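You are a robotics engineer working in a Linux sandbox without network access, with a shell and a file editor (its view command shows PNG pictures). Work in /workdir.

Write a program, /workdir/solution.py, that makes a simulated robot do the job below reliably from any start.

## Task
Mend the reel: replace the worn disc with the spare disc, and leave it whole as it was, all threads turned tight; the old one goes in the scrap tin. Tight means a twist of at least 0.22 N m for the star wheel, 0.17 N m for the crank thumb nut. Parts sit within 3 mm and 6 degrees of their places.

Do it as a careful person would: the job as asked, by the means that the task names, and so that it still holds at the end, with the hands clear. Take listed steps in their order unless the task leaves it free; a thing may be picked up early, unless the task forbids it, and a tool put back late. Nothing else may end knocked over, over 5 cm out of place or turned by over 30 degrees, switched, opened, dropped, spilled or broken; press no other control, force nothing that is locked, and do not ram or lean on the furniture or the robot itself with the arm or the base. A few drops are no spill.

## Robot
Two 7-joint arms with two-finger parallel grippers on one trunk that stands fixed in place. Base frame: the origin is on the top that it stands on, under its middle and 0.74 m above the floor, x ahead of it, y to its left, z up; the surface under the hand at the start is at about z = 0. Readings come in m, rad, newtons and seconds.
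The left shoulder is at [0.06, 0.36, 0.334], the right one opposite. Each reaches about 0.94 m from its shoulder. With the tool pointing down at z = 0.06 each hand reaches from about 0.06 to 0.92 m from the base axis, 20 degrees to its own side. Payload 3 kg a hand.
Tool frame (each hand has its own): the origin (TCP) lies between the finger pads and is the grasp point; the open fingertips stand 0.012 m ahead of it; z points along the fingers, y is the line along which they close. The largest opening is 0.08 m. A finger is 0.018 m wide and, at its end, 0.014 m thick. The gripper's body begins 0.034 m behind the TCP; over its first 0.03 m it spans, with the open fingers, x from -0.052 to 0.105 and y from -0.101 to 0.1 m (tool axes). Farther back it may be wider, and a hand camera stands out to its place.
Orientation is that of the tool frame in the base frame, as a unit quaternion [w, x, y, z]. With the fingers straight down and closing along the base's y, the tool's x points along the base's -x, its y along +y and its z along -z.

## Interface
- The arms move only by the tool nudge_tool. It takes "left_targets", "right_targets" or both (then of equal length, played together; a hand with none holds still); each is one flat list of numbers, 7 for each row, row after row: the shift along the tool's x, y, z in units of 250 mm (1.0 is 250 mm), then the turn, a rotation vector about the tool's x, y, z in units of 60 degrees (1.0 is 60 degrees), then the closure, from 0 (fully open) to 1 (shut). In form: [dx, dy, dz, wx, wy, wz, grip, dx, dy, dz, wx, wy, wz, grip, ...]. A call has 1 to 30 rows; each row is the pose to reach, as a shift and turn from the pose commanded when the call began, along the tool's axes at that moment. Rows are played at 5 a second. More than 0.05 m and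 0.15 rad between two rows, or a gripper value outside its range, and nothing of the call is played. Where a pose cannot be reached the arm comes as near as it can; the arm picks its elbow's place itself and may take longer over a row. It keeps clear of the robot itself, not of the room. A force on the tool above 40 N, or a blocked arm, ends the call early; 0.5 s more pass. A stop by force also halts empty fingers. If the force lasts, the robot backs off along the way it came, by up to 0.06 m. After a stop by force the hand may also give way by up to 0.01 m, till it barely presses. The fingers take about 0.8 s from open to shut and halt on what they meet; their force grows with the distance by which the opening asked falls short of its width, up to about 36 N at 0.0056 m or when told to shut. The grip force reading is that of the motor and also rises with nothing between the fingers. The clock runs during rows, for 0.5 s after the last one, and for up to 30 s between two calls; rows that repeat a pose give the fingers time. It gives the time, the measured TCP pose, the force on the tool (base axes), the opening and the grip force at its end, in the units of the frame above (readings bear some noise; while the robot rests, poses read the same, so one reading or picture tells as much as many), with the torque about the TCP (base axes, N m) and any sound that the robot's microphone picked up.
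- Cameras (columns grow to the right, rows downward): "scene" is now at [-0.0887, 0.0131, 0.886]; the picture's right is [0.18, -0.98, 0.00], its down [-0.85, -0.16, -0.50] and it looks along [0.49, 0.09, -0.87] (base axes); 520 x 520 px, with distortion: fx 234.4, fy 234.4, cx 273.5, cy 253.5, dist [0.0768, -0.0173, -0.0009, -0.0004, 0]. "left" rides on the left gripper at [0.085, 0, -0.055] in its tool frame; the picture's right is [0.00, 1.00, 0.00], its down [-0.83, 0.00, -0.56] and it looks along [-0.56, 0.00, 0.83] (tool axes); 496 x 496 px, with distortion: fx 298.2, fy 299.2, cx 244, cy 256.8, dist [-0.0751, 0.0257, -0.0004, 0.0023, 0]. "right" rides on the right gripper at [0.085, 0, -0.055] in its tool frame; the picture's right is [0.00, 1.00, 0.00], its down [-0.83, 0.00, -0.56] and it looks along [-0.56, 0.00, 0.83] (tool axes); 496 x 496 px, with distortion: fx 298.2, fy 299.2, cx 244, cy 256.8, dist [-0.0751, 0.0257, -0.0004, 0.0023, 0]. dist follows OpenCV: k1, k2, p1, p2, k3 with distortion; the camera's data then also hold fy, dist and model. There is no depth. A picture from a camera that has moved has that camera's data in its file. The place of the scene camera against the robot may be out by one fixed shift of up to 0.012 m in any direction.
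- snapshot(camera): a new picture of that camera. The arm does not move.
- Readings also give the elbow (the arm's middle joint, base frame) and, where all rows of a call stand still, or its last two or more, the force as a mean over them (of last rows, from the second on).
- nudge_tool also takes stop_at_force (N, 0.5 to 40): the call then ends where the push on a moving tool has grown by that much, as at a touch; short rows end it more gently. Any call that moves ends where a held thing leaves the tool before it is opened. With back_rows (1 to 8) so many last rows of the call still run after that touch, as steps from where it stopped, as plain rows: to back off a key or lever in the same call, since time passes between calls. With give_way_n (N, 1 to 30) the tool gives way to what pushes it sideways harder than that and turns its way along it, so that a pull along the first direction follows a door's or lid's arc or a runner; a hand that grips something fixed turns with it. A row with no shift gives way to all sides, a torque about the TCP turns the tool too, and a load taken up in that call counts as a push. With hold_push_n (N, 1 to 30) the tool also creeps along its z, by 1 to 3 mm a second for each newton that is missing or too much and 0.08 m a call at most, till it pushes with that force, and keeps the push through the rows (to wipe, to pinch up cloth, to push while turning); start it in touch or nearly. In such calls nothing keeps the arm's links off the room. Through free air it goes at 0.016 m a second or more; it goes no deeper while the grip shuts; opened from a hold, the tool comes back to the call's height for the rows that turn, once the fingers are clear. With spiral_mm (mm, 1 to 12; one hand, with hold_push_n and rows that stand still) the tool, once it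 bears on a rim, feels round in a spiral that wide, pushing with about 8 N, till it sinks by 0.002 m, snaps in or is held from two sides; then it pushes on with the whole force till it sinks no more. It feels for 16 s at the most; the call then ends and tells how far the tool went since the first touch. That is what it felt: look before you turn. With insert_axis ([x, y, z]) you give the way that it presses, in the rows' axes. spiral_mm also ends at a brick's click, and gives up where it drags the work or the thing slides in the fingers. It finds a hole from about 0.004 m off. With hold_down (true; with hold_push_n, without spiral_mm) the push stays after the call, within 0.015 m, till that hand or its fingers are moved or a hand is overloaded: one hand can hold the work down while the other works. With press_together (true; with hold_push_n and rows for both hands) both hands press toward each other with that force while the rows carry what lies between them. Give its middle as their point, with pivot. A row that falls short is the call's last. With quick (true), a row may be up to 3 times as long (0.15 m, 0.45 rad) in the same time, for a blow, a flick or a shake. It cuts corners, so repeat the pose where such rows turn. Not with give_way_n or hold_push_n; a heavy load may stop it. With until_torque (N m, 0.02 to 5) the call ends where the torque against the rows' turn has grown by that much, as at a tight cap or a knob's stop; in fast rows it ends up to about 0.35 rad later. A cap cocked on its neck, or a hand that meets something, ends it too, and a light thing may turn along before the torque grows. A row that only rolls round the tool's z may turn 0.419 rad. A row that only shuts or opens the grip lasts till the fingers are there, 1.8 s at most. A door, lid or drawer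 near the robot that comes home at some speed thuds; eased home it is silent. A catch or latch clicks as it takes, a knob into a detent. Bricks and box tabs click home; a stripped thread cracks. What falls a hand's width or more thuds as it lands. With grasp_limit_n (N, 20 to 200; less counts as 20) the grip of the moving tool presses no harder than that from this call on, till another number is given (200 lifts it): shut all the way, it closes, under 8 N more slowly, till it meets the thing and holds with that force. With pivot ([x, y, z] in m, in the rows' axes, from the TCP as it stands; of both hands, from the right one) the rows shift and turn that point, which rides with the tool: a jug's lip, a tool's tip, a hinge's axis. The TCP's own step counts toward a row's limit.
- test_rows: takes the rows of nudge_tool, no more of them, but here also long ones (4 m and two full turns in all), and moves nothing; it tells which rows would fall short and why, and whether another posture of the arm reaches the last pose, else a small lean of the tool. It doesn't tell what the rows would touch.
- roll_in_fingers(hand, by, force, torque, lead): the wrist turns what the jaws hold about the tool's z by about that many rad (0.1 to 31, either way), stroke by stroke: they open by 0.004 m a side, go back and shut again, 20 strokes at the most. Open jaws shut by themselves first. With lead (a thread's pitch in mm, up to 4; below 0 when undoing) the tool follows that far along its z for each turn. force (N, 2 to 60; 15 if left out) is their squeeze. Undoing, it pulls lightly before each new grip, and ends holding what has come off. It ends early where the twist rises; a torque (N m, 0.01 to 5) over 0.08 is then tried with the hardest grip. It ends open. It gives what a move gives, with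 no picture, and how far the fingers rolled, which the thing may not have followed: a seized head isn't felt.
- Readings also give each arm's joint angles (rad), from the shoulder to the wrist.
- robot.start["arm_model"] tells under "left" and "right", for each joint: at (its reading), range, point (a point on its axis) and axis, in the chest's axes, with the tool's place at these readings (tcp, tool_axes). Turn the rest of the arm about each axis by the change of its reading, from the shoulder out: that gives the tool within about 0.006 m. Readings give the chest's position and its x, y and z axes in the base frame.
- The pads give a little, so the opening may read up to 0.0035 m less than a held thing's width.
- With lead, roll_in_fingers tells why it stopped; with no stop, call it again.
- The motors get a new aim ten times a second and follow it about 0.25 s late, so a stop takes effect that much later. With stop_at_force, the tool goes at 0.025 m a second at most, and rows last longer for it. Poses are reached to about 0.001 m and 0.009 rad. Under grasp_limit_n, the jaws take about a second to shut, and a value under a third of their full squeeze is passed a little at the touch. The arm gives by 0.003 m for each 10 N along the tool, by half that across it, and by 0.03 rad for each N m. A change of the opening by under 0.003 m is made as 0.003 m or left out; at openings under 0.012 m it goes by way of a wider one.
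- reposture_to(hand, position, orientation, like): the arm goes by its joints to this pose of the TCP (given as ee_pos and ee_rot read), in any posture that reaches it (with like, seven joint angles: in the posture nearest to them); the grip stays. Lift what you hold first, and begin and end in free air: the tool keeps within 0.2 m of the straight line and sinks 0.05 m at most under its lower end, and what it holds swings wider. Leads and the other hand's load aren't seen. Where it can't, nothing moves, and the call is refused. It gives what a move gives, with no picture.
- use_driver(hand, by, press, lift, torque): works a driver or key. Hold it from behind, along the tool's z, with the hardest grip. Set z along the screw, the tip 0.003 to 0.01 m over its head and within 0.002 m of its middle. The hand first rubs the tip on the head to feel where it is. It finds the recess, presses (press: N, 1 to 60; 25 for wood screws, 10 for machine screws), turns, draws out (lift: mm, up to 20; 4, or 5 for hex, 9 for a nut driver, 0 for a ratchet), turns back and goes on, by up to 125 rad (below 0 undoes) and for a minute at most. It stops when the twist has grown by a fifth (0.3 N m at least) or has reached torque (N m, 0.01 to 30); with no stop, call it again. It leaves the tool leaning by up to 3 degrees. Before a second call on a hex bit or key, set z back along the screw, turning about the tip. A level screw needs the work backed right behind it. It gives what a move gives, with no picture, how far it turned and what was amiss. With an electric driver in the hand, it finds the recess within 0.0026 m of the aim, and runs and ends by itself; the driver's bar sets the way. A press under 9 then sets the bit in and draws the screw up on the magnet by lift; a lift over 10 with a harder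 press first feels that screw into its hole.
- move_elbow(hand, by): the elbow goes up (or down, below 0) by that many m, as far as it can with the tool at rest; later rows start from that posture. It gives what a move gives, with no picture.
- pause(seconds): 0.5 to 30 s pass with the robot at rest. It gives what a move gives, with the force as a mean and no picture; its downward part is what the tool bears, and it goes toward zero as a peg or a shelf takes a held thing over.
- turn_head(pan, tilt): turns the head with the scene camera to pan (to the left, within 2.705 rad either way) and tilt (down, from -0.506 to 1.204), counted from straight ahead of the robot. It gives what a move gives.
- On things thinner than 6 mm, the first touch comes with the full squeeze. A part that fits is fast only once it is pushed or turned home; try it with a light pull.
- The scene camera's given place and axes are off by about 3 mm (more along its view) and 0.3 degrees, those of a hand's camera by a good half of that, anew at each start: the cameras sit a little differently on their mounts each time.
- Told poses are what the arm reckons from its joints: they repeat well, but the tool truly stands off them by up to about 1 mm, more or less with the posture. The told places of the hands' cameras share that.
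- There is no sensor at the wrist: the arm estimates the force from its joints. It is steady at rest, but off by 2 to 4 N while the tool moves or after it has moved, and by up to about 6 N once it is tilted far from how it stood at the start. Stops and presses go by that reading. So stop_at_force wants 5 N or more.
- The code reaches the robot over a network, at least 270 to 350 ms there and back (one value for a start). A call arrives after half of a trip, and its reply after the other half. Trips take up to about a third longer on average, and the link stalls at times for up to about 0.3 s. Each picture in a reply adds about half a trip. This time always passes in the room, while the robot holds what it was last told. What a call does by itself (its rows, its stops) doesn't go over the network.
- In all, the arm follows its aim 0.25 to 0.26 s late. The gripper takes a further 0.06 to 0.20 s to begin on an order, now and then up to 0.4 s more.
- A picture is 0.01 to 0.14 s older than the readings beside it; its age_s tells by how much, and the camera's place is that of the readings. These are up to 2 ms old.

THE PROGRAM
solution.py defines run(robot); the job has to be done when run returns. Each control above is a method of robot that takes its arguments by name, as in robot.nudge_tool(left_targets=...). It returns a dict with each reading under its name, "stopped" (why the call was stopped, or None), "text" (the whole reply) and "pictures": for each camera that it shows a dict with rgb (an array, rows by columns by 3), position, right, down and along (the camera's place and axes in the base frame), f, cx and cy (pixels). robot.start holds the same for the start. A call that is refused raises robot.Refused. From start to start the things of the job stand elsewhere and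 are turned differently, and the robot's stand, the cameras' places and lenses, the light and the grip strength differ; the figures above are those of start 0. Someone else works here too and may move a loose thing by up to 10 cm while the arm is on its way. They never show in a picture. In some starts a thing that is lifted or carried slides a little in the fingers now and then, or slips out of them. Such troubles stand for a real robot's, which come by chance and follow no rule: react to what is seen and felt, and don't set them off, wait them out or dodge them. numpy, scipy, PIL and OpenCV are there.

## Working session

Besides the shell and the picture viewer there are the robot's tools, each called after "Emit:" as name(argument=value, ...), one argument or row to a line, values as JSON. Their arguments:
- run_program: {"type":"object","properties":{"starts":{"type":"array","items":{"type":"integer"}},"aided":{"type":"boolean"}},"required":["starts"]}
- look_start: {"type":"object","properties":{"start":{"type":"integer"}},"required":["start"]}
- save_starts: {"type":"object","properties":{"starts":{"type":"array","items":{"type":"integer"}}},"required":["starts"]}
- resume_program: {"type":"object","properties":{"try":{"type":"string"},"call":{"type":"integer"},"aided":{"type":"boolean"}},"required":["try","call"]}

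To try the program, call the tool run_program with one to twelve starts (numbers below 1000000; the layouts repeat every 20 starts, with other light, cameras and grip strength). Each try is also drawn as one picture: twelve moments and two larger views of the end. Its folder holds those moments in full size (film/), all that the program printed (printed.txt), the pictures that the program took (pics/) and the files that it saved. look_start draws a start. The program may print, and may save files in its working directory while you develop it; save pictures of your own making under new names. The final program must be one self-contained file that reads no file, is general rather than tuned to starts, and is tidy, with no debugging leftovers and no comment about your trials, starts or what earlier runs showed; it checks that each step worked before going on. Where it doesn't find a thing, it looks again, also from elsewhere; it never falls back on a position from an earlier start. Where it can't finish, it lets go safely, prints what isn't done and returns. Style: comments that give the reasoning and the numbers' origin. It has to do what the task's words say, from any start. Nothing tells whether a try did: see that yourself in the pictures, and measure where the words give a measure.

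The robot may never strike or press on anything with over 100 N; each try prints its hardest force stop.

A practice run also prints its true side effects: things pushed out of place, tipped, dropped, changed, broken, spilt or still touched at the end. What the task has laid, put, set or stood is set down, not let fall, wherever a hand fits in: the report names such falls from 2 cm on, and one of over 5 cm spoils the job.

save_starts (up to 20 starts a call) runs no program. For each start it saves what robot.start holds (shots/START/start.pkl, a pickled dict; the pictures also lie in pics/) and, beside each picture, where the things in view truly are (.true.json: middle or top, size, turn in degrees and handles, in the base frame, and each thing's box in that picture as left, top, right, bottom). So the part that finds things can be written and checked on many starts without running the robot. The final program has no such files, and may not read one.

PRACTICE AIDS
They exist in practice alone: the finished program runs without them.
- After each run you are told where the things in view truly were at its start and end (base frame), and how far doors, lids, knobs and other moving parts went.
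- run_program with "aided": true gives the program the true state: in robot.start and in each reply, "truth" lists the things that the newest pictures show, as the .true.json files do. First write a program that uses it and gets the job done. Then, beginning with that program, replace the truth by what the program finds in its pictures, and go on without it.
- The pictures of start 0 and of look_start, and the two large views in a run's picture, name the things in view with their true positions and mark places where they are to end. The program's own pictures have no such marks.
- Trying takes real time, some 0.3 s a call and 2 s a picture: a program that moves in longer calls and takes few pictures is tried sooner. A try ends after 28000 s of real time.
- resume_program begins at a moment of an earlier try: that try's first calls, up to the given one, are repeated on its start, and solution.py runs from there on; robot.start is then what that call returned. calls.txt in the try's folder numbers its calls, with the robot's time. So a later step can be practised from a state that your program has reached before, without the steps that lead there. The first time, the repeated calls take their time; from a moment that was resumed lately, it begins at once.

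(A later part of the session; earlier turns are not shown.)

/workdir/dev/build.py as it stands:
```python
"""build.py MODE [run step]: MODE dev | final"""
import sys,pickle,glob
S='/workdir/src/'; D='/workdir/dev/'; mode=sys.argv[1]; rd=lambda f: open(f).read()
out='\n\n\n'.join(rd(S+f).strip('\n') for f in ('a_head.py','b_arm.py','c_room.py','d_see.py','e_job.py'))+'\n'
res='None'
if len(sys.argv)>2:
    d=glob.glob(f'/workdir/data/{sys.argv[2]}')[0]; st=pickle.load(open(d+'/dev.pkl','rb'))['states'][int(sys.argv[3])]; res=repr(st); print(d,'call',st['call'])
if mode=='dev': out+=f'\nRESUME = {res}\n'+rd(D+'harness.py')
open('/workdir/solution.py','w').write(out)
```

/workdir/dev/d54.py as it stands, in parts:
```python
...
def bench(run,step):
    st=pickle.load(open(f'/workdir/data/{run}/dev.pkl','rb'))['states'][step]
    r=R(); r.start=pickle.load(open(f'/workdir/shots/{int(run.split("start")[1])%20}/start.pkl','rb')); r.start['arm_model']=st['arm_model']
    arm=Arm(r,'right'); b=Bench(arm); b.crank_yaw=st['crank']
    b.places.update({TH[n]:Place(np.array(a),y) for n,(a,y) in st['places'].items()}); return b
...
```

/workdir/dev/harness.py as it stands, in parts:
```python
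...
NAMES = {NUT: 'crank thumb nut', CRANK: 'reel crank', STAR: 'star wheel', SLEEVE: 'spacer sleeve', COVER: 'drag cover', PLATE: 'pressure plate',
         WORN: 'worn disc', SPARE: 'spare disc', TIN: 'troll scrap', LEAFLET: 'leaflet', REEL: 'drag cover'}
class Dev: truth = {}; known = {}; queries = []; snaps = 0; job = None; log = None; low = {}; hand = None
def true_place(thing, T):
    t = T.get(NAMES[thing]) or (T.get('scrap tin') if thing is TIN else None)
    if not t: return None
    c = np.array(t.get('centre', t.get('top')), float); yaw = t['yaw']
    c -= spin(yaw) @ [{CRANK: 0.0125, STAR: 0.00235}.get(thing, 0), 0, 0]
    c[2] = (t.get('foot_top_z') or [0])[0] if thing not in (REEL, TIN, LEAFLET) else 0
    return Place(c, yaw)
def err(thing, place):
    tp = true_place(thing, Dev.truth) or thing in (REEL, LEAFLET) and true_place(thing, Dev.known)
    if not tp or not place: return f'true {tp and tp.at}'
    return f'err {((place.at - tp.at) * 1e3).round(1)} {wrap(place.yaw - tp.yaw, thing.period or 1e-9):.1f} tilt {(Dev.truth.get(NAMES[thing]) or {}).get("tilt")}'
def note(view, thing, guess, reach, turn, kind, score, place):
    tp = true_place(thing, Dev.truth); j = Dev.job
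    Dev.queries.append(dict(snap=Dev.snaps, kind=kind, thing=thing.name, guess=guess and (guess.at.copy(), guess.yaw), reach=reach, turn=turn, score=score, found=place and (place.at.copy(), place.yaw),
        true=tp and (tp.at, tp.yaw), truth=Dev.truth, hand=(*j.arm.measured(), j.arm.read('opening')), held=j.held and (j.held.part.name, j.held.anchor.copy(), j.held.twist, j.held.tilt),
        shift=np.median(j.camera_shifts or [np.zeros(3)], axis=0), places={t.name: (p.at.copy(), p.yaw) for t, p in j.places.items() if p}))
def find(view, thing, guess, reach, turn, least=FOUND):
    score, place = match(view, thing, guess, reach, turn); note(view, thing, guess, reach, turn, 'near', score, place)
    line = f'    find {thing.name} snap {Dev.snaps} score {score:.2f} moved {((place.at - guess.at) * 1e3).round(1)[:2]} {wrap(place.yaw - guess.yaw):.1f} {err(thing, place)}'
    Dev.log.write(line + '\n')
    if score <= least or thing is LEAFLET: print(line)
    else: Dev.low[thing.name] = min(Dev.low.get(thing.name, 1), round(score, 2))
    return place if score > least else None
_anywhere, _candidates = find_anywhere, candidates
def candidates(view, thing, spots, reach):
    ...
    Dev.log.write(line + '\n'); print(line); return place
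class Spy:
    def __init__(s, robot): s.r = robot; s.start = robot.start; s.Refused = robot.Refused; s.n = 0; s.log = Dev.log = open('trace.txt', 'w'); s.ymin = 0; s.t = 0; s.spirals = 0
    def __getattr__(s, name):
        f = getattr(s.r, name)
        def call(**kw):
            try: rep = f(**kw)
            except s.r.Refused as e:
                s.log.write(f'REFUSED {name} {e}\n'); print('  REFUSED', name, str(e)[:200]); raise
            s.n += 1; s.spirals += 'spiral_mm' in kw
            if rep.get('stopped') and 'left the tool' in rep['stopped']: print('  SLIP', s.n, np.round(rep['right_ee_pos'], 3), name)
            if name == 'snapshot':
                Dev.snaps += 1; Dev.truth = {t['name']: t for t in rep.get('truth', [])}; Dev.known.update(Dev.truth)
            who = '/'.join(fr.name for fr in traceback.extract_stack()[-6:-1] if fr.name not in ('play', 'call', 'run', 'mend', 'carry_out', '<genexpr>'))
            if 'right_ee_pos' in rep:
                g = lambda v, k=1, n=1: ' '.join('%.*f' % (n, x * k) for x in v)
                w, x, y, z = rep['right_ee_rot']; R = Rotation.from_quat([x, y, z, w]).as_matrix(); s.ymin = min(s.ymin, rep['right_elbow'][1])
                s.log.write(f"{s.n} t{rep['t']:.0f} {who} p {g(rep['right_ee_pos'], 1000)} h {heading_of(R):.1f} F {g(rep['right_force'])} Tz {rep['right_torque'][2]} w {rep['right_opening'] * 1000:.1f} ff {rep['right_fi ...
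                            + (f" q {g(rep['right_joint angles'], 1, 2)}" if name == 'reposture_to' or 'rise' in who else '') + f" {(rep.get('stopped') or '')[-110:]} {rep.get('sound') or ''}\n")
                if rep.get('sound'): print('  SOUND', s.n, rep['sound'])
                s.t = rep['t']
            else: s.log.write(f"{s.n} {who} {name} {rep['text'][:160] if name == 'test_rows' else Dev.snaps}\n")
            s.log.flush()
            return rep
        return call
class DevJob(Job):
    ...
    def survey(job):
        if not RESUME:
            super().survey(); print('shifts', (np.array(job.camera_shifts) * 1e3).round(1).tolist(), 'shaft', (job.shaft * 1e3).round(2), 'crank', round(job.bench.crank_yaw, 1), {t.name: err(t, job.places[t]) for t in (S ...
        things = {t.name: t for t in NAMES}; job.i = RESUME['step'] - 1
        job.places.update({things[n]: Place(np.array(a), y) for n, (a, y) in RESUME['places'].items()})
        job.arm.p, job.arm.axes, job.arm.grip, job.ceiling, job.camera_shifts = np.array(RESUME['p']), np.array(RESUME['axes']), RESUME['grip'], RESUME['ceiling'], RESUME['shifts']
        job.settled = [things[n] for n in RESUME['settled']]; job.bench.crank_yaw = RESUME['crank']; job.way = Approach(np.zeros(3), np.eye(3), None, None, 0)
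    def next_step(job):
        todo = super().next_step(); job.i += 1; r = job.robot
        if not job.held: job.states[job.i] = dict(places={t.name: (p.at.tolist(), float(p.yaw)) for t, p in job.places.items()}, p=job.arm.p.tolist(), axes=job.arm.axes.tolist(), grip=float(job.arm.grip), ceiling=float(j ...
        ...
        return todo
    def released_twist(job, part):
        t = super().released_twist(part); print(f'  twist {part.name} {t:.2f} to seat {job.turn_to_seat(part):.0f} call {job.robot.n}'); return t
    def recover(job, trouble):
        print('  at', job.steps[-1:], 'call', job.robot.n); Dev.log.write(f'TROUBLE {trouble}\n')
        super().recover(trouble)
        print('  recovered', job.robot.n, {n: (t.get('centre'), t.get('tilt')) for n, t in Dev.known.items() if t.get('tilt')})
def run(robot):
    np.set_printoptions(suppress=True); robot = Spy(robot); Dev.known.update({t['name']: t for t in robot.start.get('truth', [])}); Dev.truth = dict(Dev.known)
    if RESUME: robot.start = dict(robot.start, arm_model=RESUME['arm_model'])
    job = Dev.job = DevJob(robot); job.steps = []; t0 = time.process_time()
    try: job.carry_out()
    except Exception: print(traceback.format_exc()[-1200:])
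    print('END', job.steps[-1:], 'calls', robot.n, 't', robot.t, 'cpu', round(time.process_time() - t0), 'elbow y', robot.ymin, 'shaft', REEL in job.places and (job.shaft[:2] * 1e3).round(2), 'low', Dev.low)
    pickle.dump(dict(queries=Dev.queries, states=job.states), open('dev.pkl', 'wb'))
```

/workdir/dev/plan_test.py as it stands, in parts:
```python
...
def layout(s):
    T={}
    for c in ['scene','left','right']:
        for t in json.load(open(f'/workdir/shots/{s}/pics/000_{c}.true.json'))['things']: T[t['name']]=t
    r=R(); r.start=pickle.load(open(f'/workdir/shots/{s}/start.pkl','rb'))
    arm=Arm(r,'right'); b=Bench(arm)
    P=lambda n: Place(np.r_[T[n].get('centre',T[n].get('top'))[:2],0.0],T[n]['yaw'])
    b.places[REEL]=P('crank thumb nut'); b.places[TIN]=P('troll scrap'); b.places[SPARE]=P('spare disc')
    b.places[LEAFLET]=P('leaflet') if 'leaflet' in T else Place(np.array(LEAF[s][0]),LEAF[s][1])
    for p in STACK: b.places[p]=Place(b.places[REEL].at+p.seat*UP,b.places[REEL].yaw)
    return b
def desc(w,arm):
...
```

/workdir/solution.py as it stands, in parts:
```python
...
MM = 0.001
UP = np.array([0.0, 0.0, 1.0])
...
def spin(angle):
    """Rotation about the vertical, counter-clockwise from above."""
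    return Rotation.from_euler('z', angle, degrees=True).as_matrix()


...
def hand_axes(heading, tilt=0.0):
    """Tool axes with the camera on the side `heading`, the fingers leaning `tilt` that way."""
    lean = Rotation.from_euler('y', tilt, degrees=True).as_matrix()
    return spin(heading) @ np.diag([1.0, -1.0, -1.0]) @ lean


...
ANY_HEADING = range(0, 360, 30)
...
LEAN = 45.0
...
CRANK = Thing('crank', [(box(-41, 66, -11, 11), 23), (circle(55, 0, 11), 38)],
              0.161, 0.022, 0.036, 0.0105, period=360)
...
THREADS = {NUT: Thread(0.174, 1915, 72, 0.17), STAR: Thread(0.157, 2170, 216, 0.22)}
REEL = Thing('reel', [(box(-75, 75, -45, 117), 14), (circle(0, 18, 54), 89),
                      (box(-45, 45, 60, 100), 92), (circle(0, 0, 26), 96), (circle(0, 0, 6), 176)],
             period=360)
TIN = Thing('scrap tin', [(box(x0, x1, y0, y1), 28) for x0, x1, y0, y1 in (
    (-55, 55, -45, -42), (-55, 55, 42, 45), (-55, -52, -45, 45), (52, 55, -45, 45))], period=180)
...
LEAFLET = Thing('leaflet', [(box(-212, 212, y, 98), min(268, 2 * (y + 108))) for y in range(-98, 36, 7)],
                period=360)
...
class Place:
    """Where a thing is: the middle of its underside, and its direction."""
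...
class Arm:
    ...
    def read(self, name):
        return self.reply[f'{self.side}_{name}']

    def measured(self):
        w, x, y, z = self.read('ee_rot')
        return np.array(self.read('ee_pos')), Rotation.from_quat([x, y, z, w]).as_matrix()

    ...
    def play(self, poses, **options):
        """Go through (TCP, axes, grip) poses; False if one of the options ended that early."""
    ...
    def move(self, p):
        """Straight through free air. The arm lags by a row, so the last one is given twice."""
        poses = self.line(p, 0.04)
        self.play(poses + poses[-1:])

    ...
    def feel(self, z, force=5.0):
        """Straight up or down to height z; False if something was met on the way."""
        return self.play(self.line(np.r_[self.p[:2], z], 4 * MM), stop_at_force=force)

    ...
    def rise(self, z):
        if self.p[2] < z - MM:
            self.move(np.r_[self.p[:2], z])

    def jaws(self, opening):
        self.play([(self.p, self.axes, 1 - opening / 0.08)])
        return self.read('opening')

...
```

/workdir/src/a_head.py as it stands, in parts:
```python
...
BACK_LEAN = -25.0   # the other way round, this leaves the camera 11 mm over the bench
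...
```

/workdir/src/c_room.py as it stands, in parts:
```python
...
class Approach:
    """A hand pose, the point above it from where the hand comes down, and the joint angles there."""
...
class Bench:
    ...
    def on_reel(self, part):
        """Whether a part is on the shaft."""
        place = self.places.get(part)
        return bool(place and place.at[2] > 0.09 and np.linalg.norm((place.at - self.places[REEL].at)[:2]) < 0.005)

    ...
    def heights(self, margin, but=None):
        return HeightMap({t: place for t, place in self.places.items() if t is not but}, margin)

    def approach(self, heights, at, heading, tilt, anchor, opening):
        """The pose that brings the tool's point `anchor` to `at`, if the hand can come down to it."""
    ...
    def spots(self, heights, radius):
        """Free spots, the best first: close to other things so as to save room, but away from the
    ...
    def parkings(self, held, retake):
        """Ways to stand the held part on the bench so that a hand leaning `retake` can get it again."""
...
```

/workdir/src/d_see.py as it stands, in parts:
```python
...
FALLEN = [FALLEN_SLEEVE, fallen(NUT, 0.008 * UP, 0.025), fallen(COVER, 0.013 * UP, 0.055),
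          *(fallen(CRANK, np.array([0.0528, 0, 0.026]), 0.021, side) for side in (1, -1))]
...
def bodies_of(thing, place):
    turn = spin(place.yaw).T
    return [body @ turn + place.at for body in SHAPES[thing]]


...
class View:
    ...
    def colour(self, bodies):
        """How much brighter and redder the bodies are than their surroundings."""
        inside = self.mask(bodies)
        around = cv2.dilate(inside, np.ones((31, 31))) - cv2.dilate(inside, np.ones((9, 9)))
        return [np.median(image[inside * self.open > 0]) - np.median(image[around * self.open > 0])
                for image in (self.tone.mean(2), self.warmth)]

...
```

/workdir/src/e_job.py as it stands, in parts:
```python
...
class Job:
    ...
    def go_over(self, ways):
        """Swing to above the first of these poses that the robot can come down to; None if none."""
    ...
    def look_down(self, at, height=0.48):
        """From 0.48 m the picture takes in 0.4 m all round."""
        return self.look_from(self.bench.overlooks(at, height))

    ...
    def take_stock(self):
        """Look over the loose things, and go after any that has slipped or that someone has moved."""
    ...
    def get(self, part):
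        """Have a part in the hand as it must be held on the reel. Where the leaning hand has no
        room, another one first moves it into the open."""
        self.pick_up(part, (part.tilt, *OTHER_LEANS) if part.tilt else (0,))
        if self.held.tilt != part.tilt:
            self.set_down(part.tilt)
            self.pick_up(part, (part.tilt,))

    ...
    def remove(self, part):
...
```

```bash
cd /workdir/dev; python - <<'EOF'
s=open('harness.py').read()
s=s.replace("t = T.get(NAMES[thing]) or (T.get('scrap tin') if thing is TIN else None)","thing = thing.upright or thing; t = T.get(NAMES[thing]) or (T.get('scrap tin') if thing is TIN else None)")
s=s.replace('(Dev.truth.get(NAMES[thing]) or {})','(Dev.truth.get(NAMES[thing.upright or thing]) or {})')
a=s.index('_anywhere, _candidates'); b=s.index('class Spy')
s=s[:a]+'''_likeliest, _candidates = likeliest, candidates
def candidates(view, thing, spots, reach):
    found = _candidates(view, thing, spots, reach); Dev.found.append([round(s, 2) for s, _ in found[:2]]); return found
def likeliest(view, thing, spots, reach, least):
    Dev.found = []; fit = _likeliest(view, thing, spots, reach, least); pose, place = fit or (thing, None); note(view, pose, None, None, None, 'any', 0, place)
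    line = f'    likeliest {pose.name} snap {Dev.snaps} z {view.eye[2]:.2f} {Dev.found} {np.round(view.colour(bodies_of(pose, place)), 2) if fit else ""} {err(pose, place)}'
    Dev.log.write(line + '\\n'); print(line); return fit
'''+s[b:]
s=s.replace("    def released_twist(job, part):",'''    def remove(job, part):
        super().remove(part)
        if part.name in TOPPLE: job.topple(part)
    def topple(job, part):
        rng = np.random.default_rng(int(job.robot.t * 10)); arm, b = job.arm, job.bench; lying = [f for f in FALLEN if f.upright is part][0]; place = job.places[part]
        at, hold, hs = (place.at + spin(place.yaw) @ [0.0528, 0, 0], 0.026, place.yaw + rng.permutation([90, -90])) if part is CRANK else (place.at, 0.0135, ANY_HEADING)
        anchor = np.array([0, 0, 3 * MM]) + hand_axes(0, BACK_LEAN).T @ (-hold * UP)
        way = job.go_over(filter(None, (b.approach(b.heights(0.005, but=part), at, h, BACK_LEAN, anchor, lying.opening) for h in hs)))
        if not way: print('  no way to topple', part.name); return
        arm.jaws(lying.opening); arm.move(way.p + 0.04 * UP); arm.feel(way.p[2]); arm.jaws(0); del job.places[part]; arm.move(arm.p + 0.04 * UP); hts = b.heights(0.01); spots = b.spots(hts, lying.radius)
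        way = job.go_over(filter(None, (b.approach(hts, spots[rng.integers(min(len(spots), 60))], rng.uniform(0, 360), LEAN, lying.anchor(LEAN), lying.opening) for _ in range(300))))
        arm.move(way.p + 0.05 * UP); arm.feel(way.p[2] - 4 * MM); arm.jaws(lying.opening); arm.feel(arm.p[2] + 0.05, 8)
        print('  TOPPLED', part.name, way.p.round(3), 'call', job.robot.n); job.missing[part] = way.p + np.r_[rng.uniform(-0.08, 0.08, 2), 0]; job.take_stock()
    def released_twist(job, part):''')
s=s.replace("things = {t.name: t for t in NAMES}","things = {t.name: t for t in NAMES}")
s=s.replace("job.way = Approach(np.zeros(3), np.eye(3), None, None, 0)","job.way = Approach(np.zeros(3), np.eye(3), None, None, 0)\n        if 'lost' in RESUME:\n            job.arm.catch_up = job.arm.catch_up; job.arm.p, job.arm.axes = job.arm.measured(); job.arm.jaws(0.036); job.places.pop(things[RESUME['lost']], None); job.missing[things[RESUME['lost']]] = job.arm.p.copy(); job.take_stock()")
open('harness.py','w').write(s)
s=open('build.py').read()
s=s.replace("import sys,pickle,glob","import sys,pickle,glob,os")
s=s.replace("res=repr(st);","st.update(eval(os.environ.get('EXTRA','{}'))); res=repr(st);")
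s=s.replace("f'\\nRESUME = {res}\\n'","f'\\nRESUME = {res}\\nTOPPLE = {os.environ.get(\"TOPPLE\",\"\").split(\",\")}\\n'")
open('build.py','w').write(s)
EOF
python build.py final; python lint.py; TOPPLE="thumb nut,crank,sleeve,cover" python build.py dev; grep -n "^TOPPLE\|^RESUME" ../solution.py; python -c "
import ast;ast.parse(open('/workdir/solution.py').read())"; time python plan_test.py $(seq 0 19) | grep -B6 NONE | grep -E "==|NONE"
```

```text
1528:RESUME = None
1529:TOPPLE = ['thumb nut', 'crank', 'sleeve', 'cover']Traceback (most recent call last):
  File "/workdir/dev/plan_test.py", line 27, in <module>
    hs=range(0,360,15) if p is not CRANK else [reel.yaw-b.twist(p)]
                                                        ~~~~~~~^^^
  File "<string>", line 478, in twist
TypeError: unsupported operand type(s) for -: 'NoneType' and 'float'

real	0m0.763s
user	0m0.811s
sys	0m0.064s
```

```bash
cd /workdir/dev; sed -i "s/^    return b$/    b.crank_yaw=b.places[REEL].yaw; return b/" plan_test.py; time python plan_test.py $(seq 0 19) > /tmp/plan.txt; grep -E "==|NONE|look" /tmp/plan.txt | cut -c1-100 | tr '\n' ' ' | sed 's/==/\n==/g'
```

```text
== 0  look p [0.332 0.134 0.387] h -60 hover 0.39 margin 1.43 | t 5.6 
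== 1  look p [0.53  0.036 0.387] h -60 hover 0.39 margin 1.44 | t 3.2 
== 2  look p [0.53  0.036 0.387] h -60 hover 0.39 margin 1.44 | t 5.8 
== 3  look p [0.332 0.134 0.387] h -60 hover 0.39 margin 1.43 | t 8.1 
== 4  look p [0.53  0.036 0.387] h -60 hover 0.39 margin 1.44 | t 3.5 
== 5  look p [0.332 0.134 0.387] h -60 hover 0.39 margin 1.43 | t 5.5 
== 6  look p [0.53  0.036 0.387] h -60 hover 0.39 margin 1.44 | t 3.2 
== 7  look p [0.332 0.134 0.387] h -60 hover 0.39 margin 1.43 | t 3.9 
== 8  look p [0.342 0.15  0.387] h 180 hover 0.39 margin 1.21 | t 16.1 
== 9  spare NONE  look p [0.342 0.15  0.387] h 180 hover 0.39 margin 1.21 | t 11.4 
== 10  look p [0.332 0.134 0.387] h -60 hover 0.39 margin 1.43 | t 4.9 
== 11  look p [0.332 0.134 0.387] h -60 hover 0.39 margin 1.43 | t 7.3 
== 12  look p [0.392 0.2   0.387] h 180 hover 0.39 margin 1.00 | t 6.2 
== 13  look p [0.332 0.134 0.387] h -60 hover 0.39 margin 1.43 | t 5.0 
== 14  look p [0.53  0.036 0.387] h -60 hover 0.39 margin 1.44 | t 3.3 
== 15  spare NONE    spare 0 NONE  look p [0.53  0.036 0.387] h -60 hover 0.39 margin 1.44 | t 4.4 
== 16  look p [0.342 0.15  0.387] h 180 hover 0.39 margin 1.21 | t 9.7 
== 17  look p [0.53  0.036 0.387] h -60 hover 0.39 margin 1.44 | t 2.9 
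== 18  tin NONE    tin upright NONE  look p [0.302 0.09  0.387] h 270 hover 0.39 margin 1.27 | t 10.0 
== 19  look p [0.332 0.134 0.387] h -60 hover 0.39 margin 1.43 | t 4.6 
real	2m5.338s
user	2m5.093s
sys	0m0.103s
```

Emit:
run_program(
  starts=[68],
  aided=true,
)

```text
start 68: the program ran to its end; ended at 2471 s after 1235 calls; force stops 0; side effects: none; picture: runs/035_start68/film.png
truly, at the start (base frame, m): spare disc middle [0.304, -0.159, 0.005], turned 125.0 degrees; drag cover middle [0.302, 0.15, 0.115], turned -90.0 degrees; reel crank middle [0.302, 0.137, 0.18], turned -90.0 degrees; star wheel middle [0.302, 0.148, 0.154], turned -90.0 degrees; crank thumb nut middle [0.302, 0.15, 0.177], turned -90.0 degrees; troll scrap top [0.31, -0.026, 0.004], turned 117.0 degrees; leaflet middle [0.559, 0.063, 0.133], turned -88.0 degrees
truly, at the end (base frame, m): drag cover middle [0.302, 0.151, 0.115], turned -145.0 degrees; spacer sleeve middle [0.302, 0.151, 0.141], turned -44.0 degrees; reel crank middle [0.302, 0.138, 0.18], turned -90.0 degrees; star wheel middle [0.303, 0.152, 0.154], turned 75.0 degrees; crank thumb nut middle [0.479, -0.225, 0.008], turned -67.0 degrees; worn disc middle [0.301, -0.029, 0.009], turned -50.0 degrees; troll scrap top [0.31, -0.026, 0.004], turned 117.0 degrees; leaflet middle [0.559, 0.063, 0.133], turned -88.0 degrees; scrap tin middle [0.31, -0.026, 0.014], turned 117.0 degrees
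lt 90
    likeliest sleeve snap 51 z 0.30 [[0.15, 0.13], [0.24, 0.14]]  true [ 0.579 -0.237  0.   ]
    likeliest sleeve snap 52 z 0.30 [[0.48, 0.12], [0.21, 0.18]] [-0.21  0.26] err [ 0.7 -0.2  0. ] -0.0 tilt 0
    likeliest sleeve snap 53 z 0.20 [[0.76], [0.19]] [-0.03  0.3 ] err [ 0.9 -0.4  0. ] -0.0 tilt 0
    find sleeve snap 58 score 0.27 moved [-2.2  0. ] 0.0 err [-1.3 -0.4  0. ] -0.0 tilt 0
    find sleeve snap 59 score 0.24 moved [-0.4  1. ] 0.0 err [0.5 0.7 0. ] -0.0 tilt 0
    likeliest cover snap 60 z 0.48 [[0.68, 0.68], [0.32, 0.31]] [-0.59 -0.91] err [-0.2  1.   0. ] 0.0 tilt 0
    likeliest cover snap 61 z 0.30 [[0.72], [0.23]] [-0.42 -0.82] err [ 1.  -0.5  0. ] 0.0 tilt 0
    likeliest sleeve snap 62 z 0.30 [[0.16, 0.14], [0.23, 0.14]]  true [ 0.579 -0.237  0.   ]
    likeliest sleeve snap 63 z 0.30 [[0.45, 0.15], [0.22, 0.19]] [-0.19  0.27] err [ 1.  -0.8  0. ] -0.0 tilt 0
    likeliest sleeve snap 64 z 0.20 [[0.78], [0.16]] [-0.04  0.31] err [ 0.8 -0.6  0. ] -0.0 tilt 0
  twist star wheel 0.77 to seat 0 call 715
The star wheel is tight at 0.77 N m.
Setback: the thread does not take the thumb nut
  at ['18 fit thumb nut c740 t1646 sp3'] call 796
  recovered 813 {'crank thumb nut': ([0.481, -0.245, 0.008], 180)}
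Setback: the thread does not take the thumb nut
  at ['19 fit thumb nut c813 t1767 sp3'] call 868
  recovered 885 {'crank thumb nut': ([0.481, -0.245, 0.008], 180)}
Setback: the thread does not take the thumb nut
  at ['20 fit thumb nut c885 t1887 sp3'] call 940
  recovered 956 {'crank thumb nut': ([0.481, -0.243, 0.008], 180)}
Setback: the thread does not take the thumb nut
  at ['21 fit thumb nut c956 t2006 sp3'] call 1011
  recovered 1028 {'crank thumb nut': ([0.479, -0.225, 0.008], 180)}
Setback: the thread does not take the thumb nut
  at ['22 fit thumb nut c1028 t2124 sp3'] call 1083
  recovered 1099 {'crank thumb nut': ([0.48, -0.243, 0.008], 180)}
Setback: the thread does not take the thumb nut
  at ['23 fit thumb nut c1099 t2242 sp3'] call 1154
  recovered 1170 {'crank thumb nut': ([0.481, -0.245, 0.008], 180)}
Stopped, as the thread does not take the thumb nut. Not in place: thumb nut.
END ['24 fit thumb nut c1170 t2360 sp3'] calls 1235 t 2470.5 cpu 173 elbow y -0.397 shaft [302.15 150.21] low {'thumb nut': 0.29, 'crank': 0.38, 'scrap tin': 0.44, 'spare disc': 0.41, 'fallen crank': 0.66, 'star wheel': 0.3, 'sleeve': 0.33, 'fallen sleeve': 0.41, 'cover': 0.36, 'fallen cover': 0.4, 'pressure plate': 0.45, 'worn disc': 0.56}
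```

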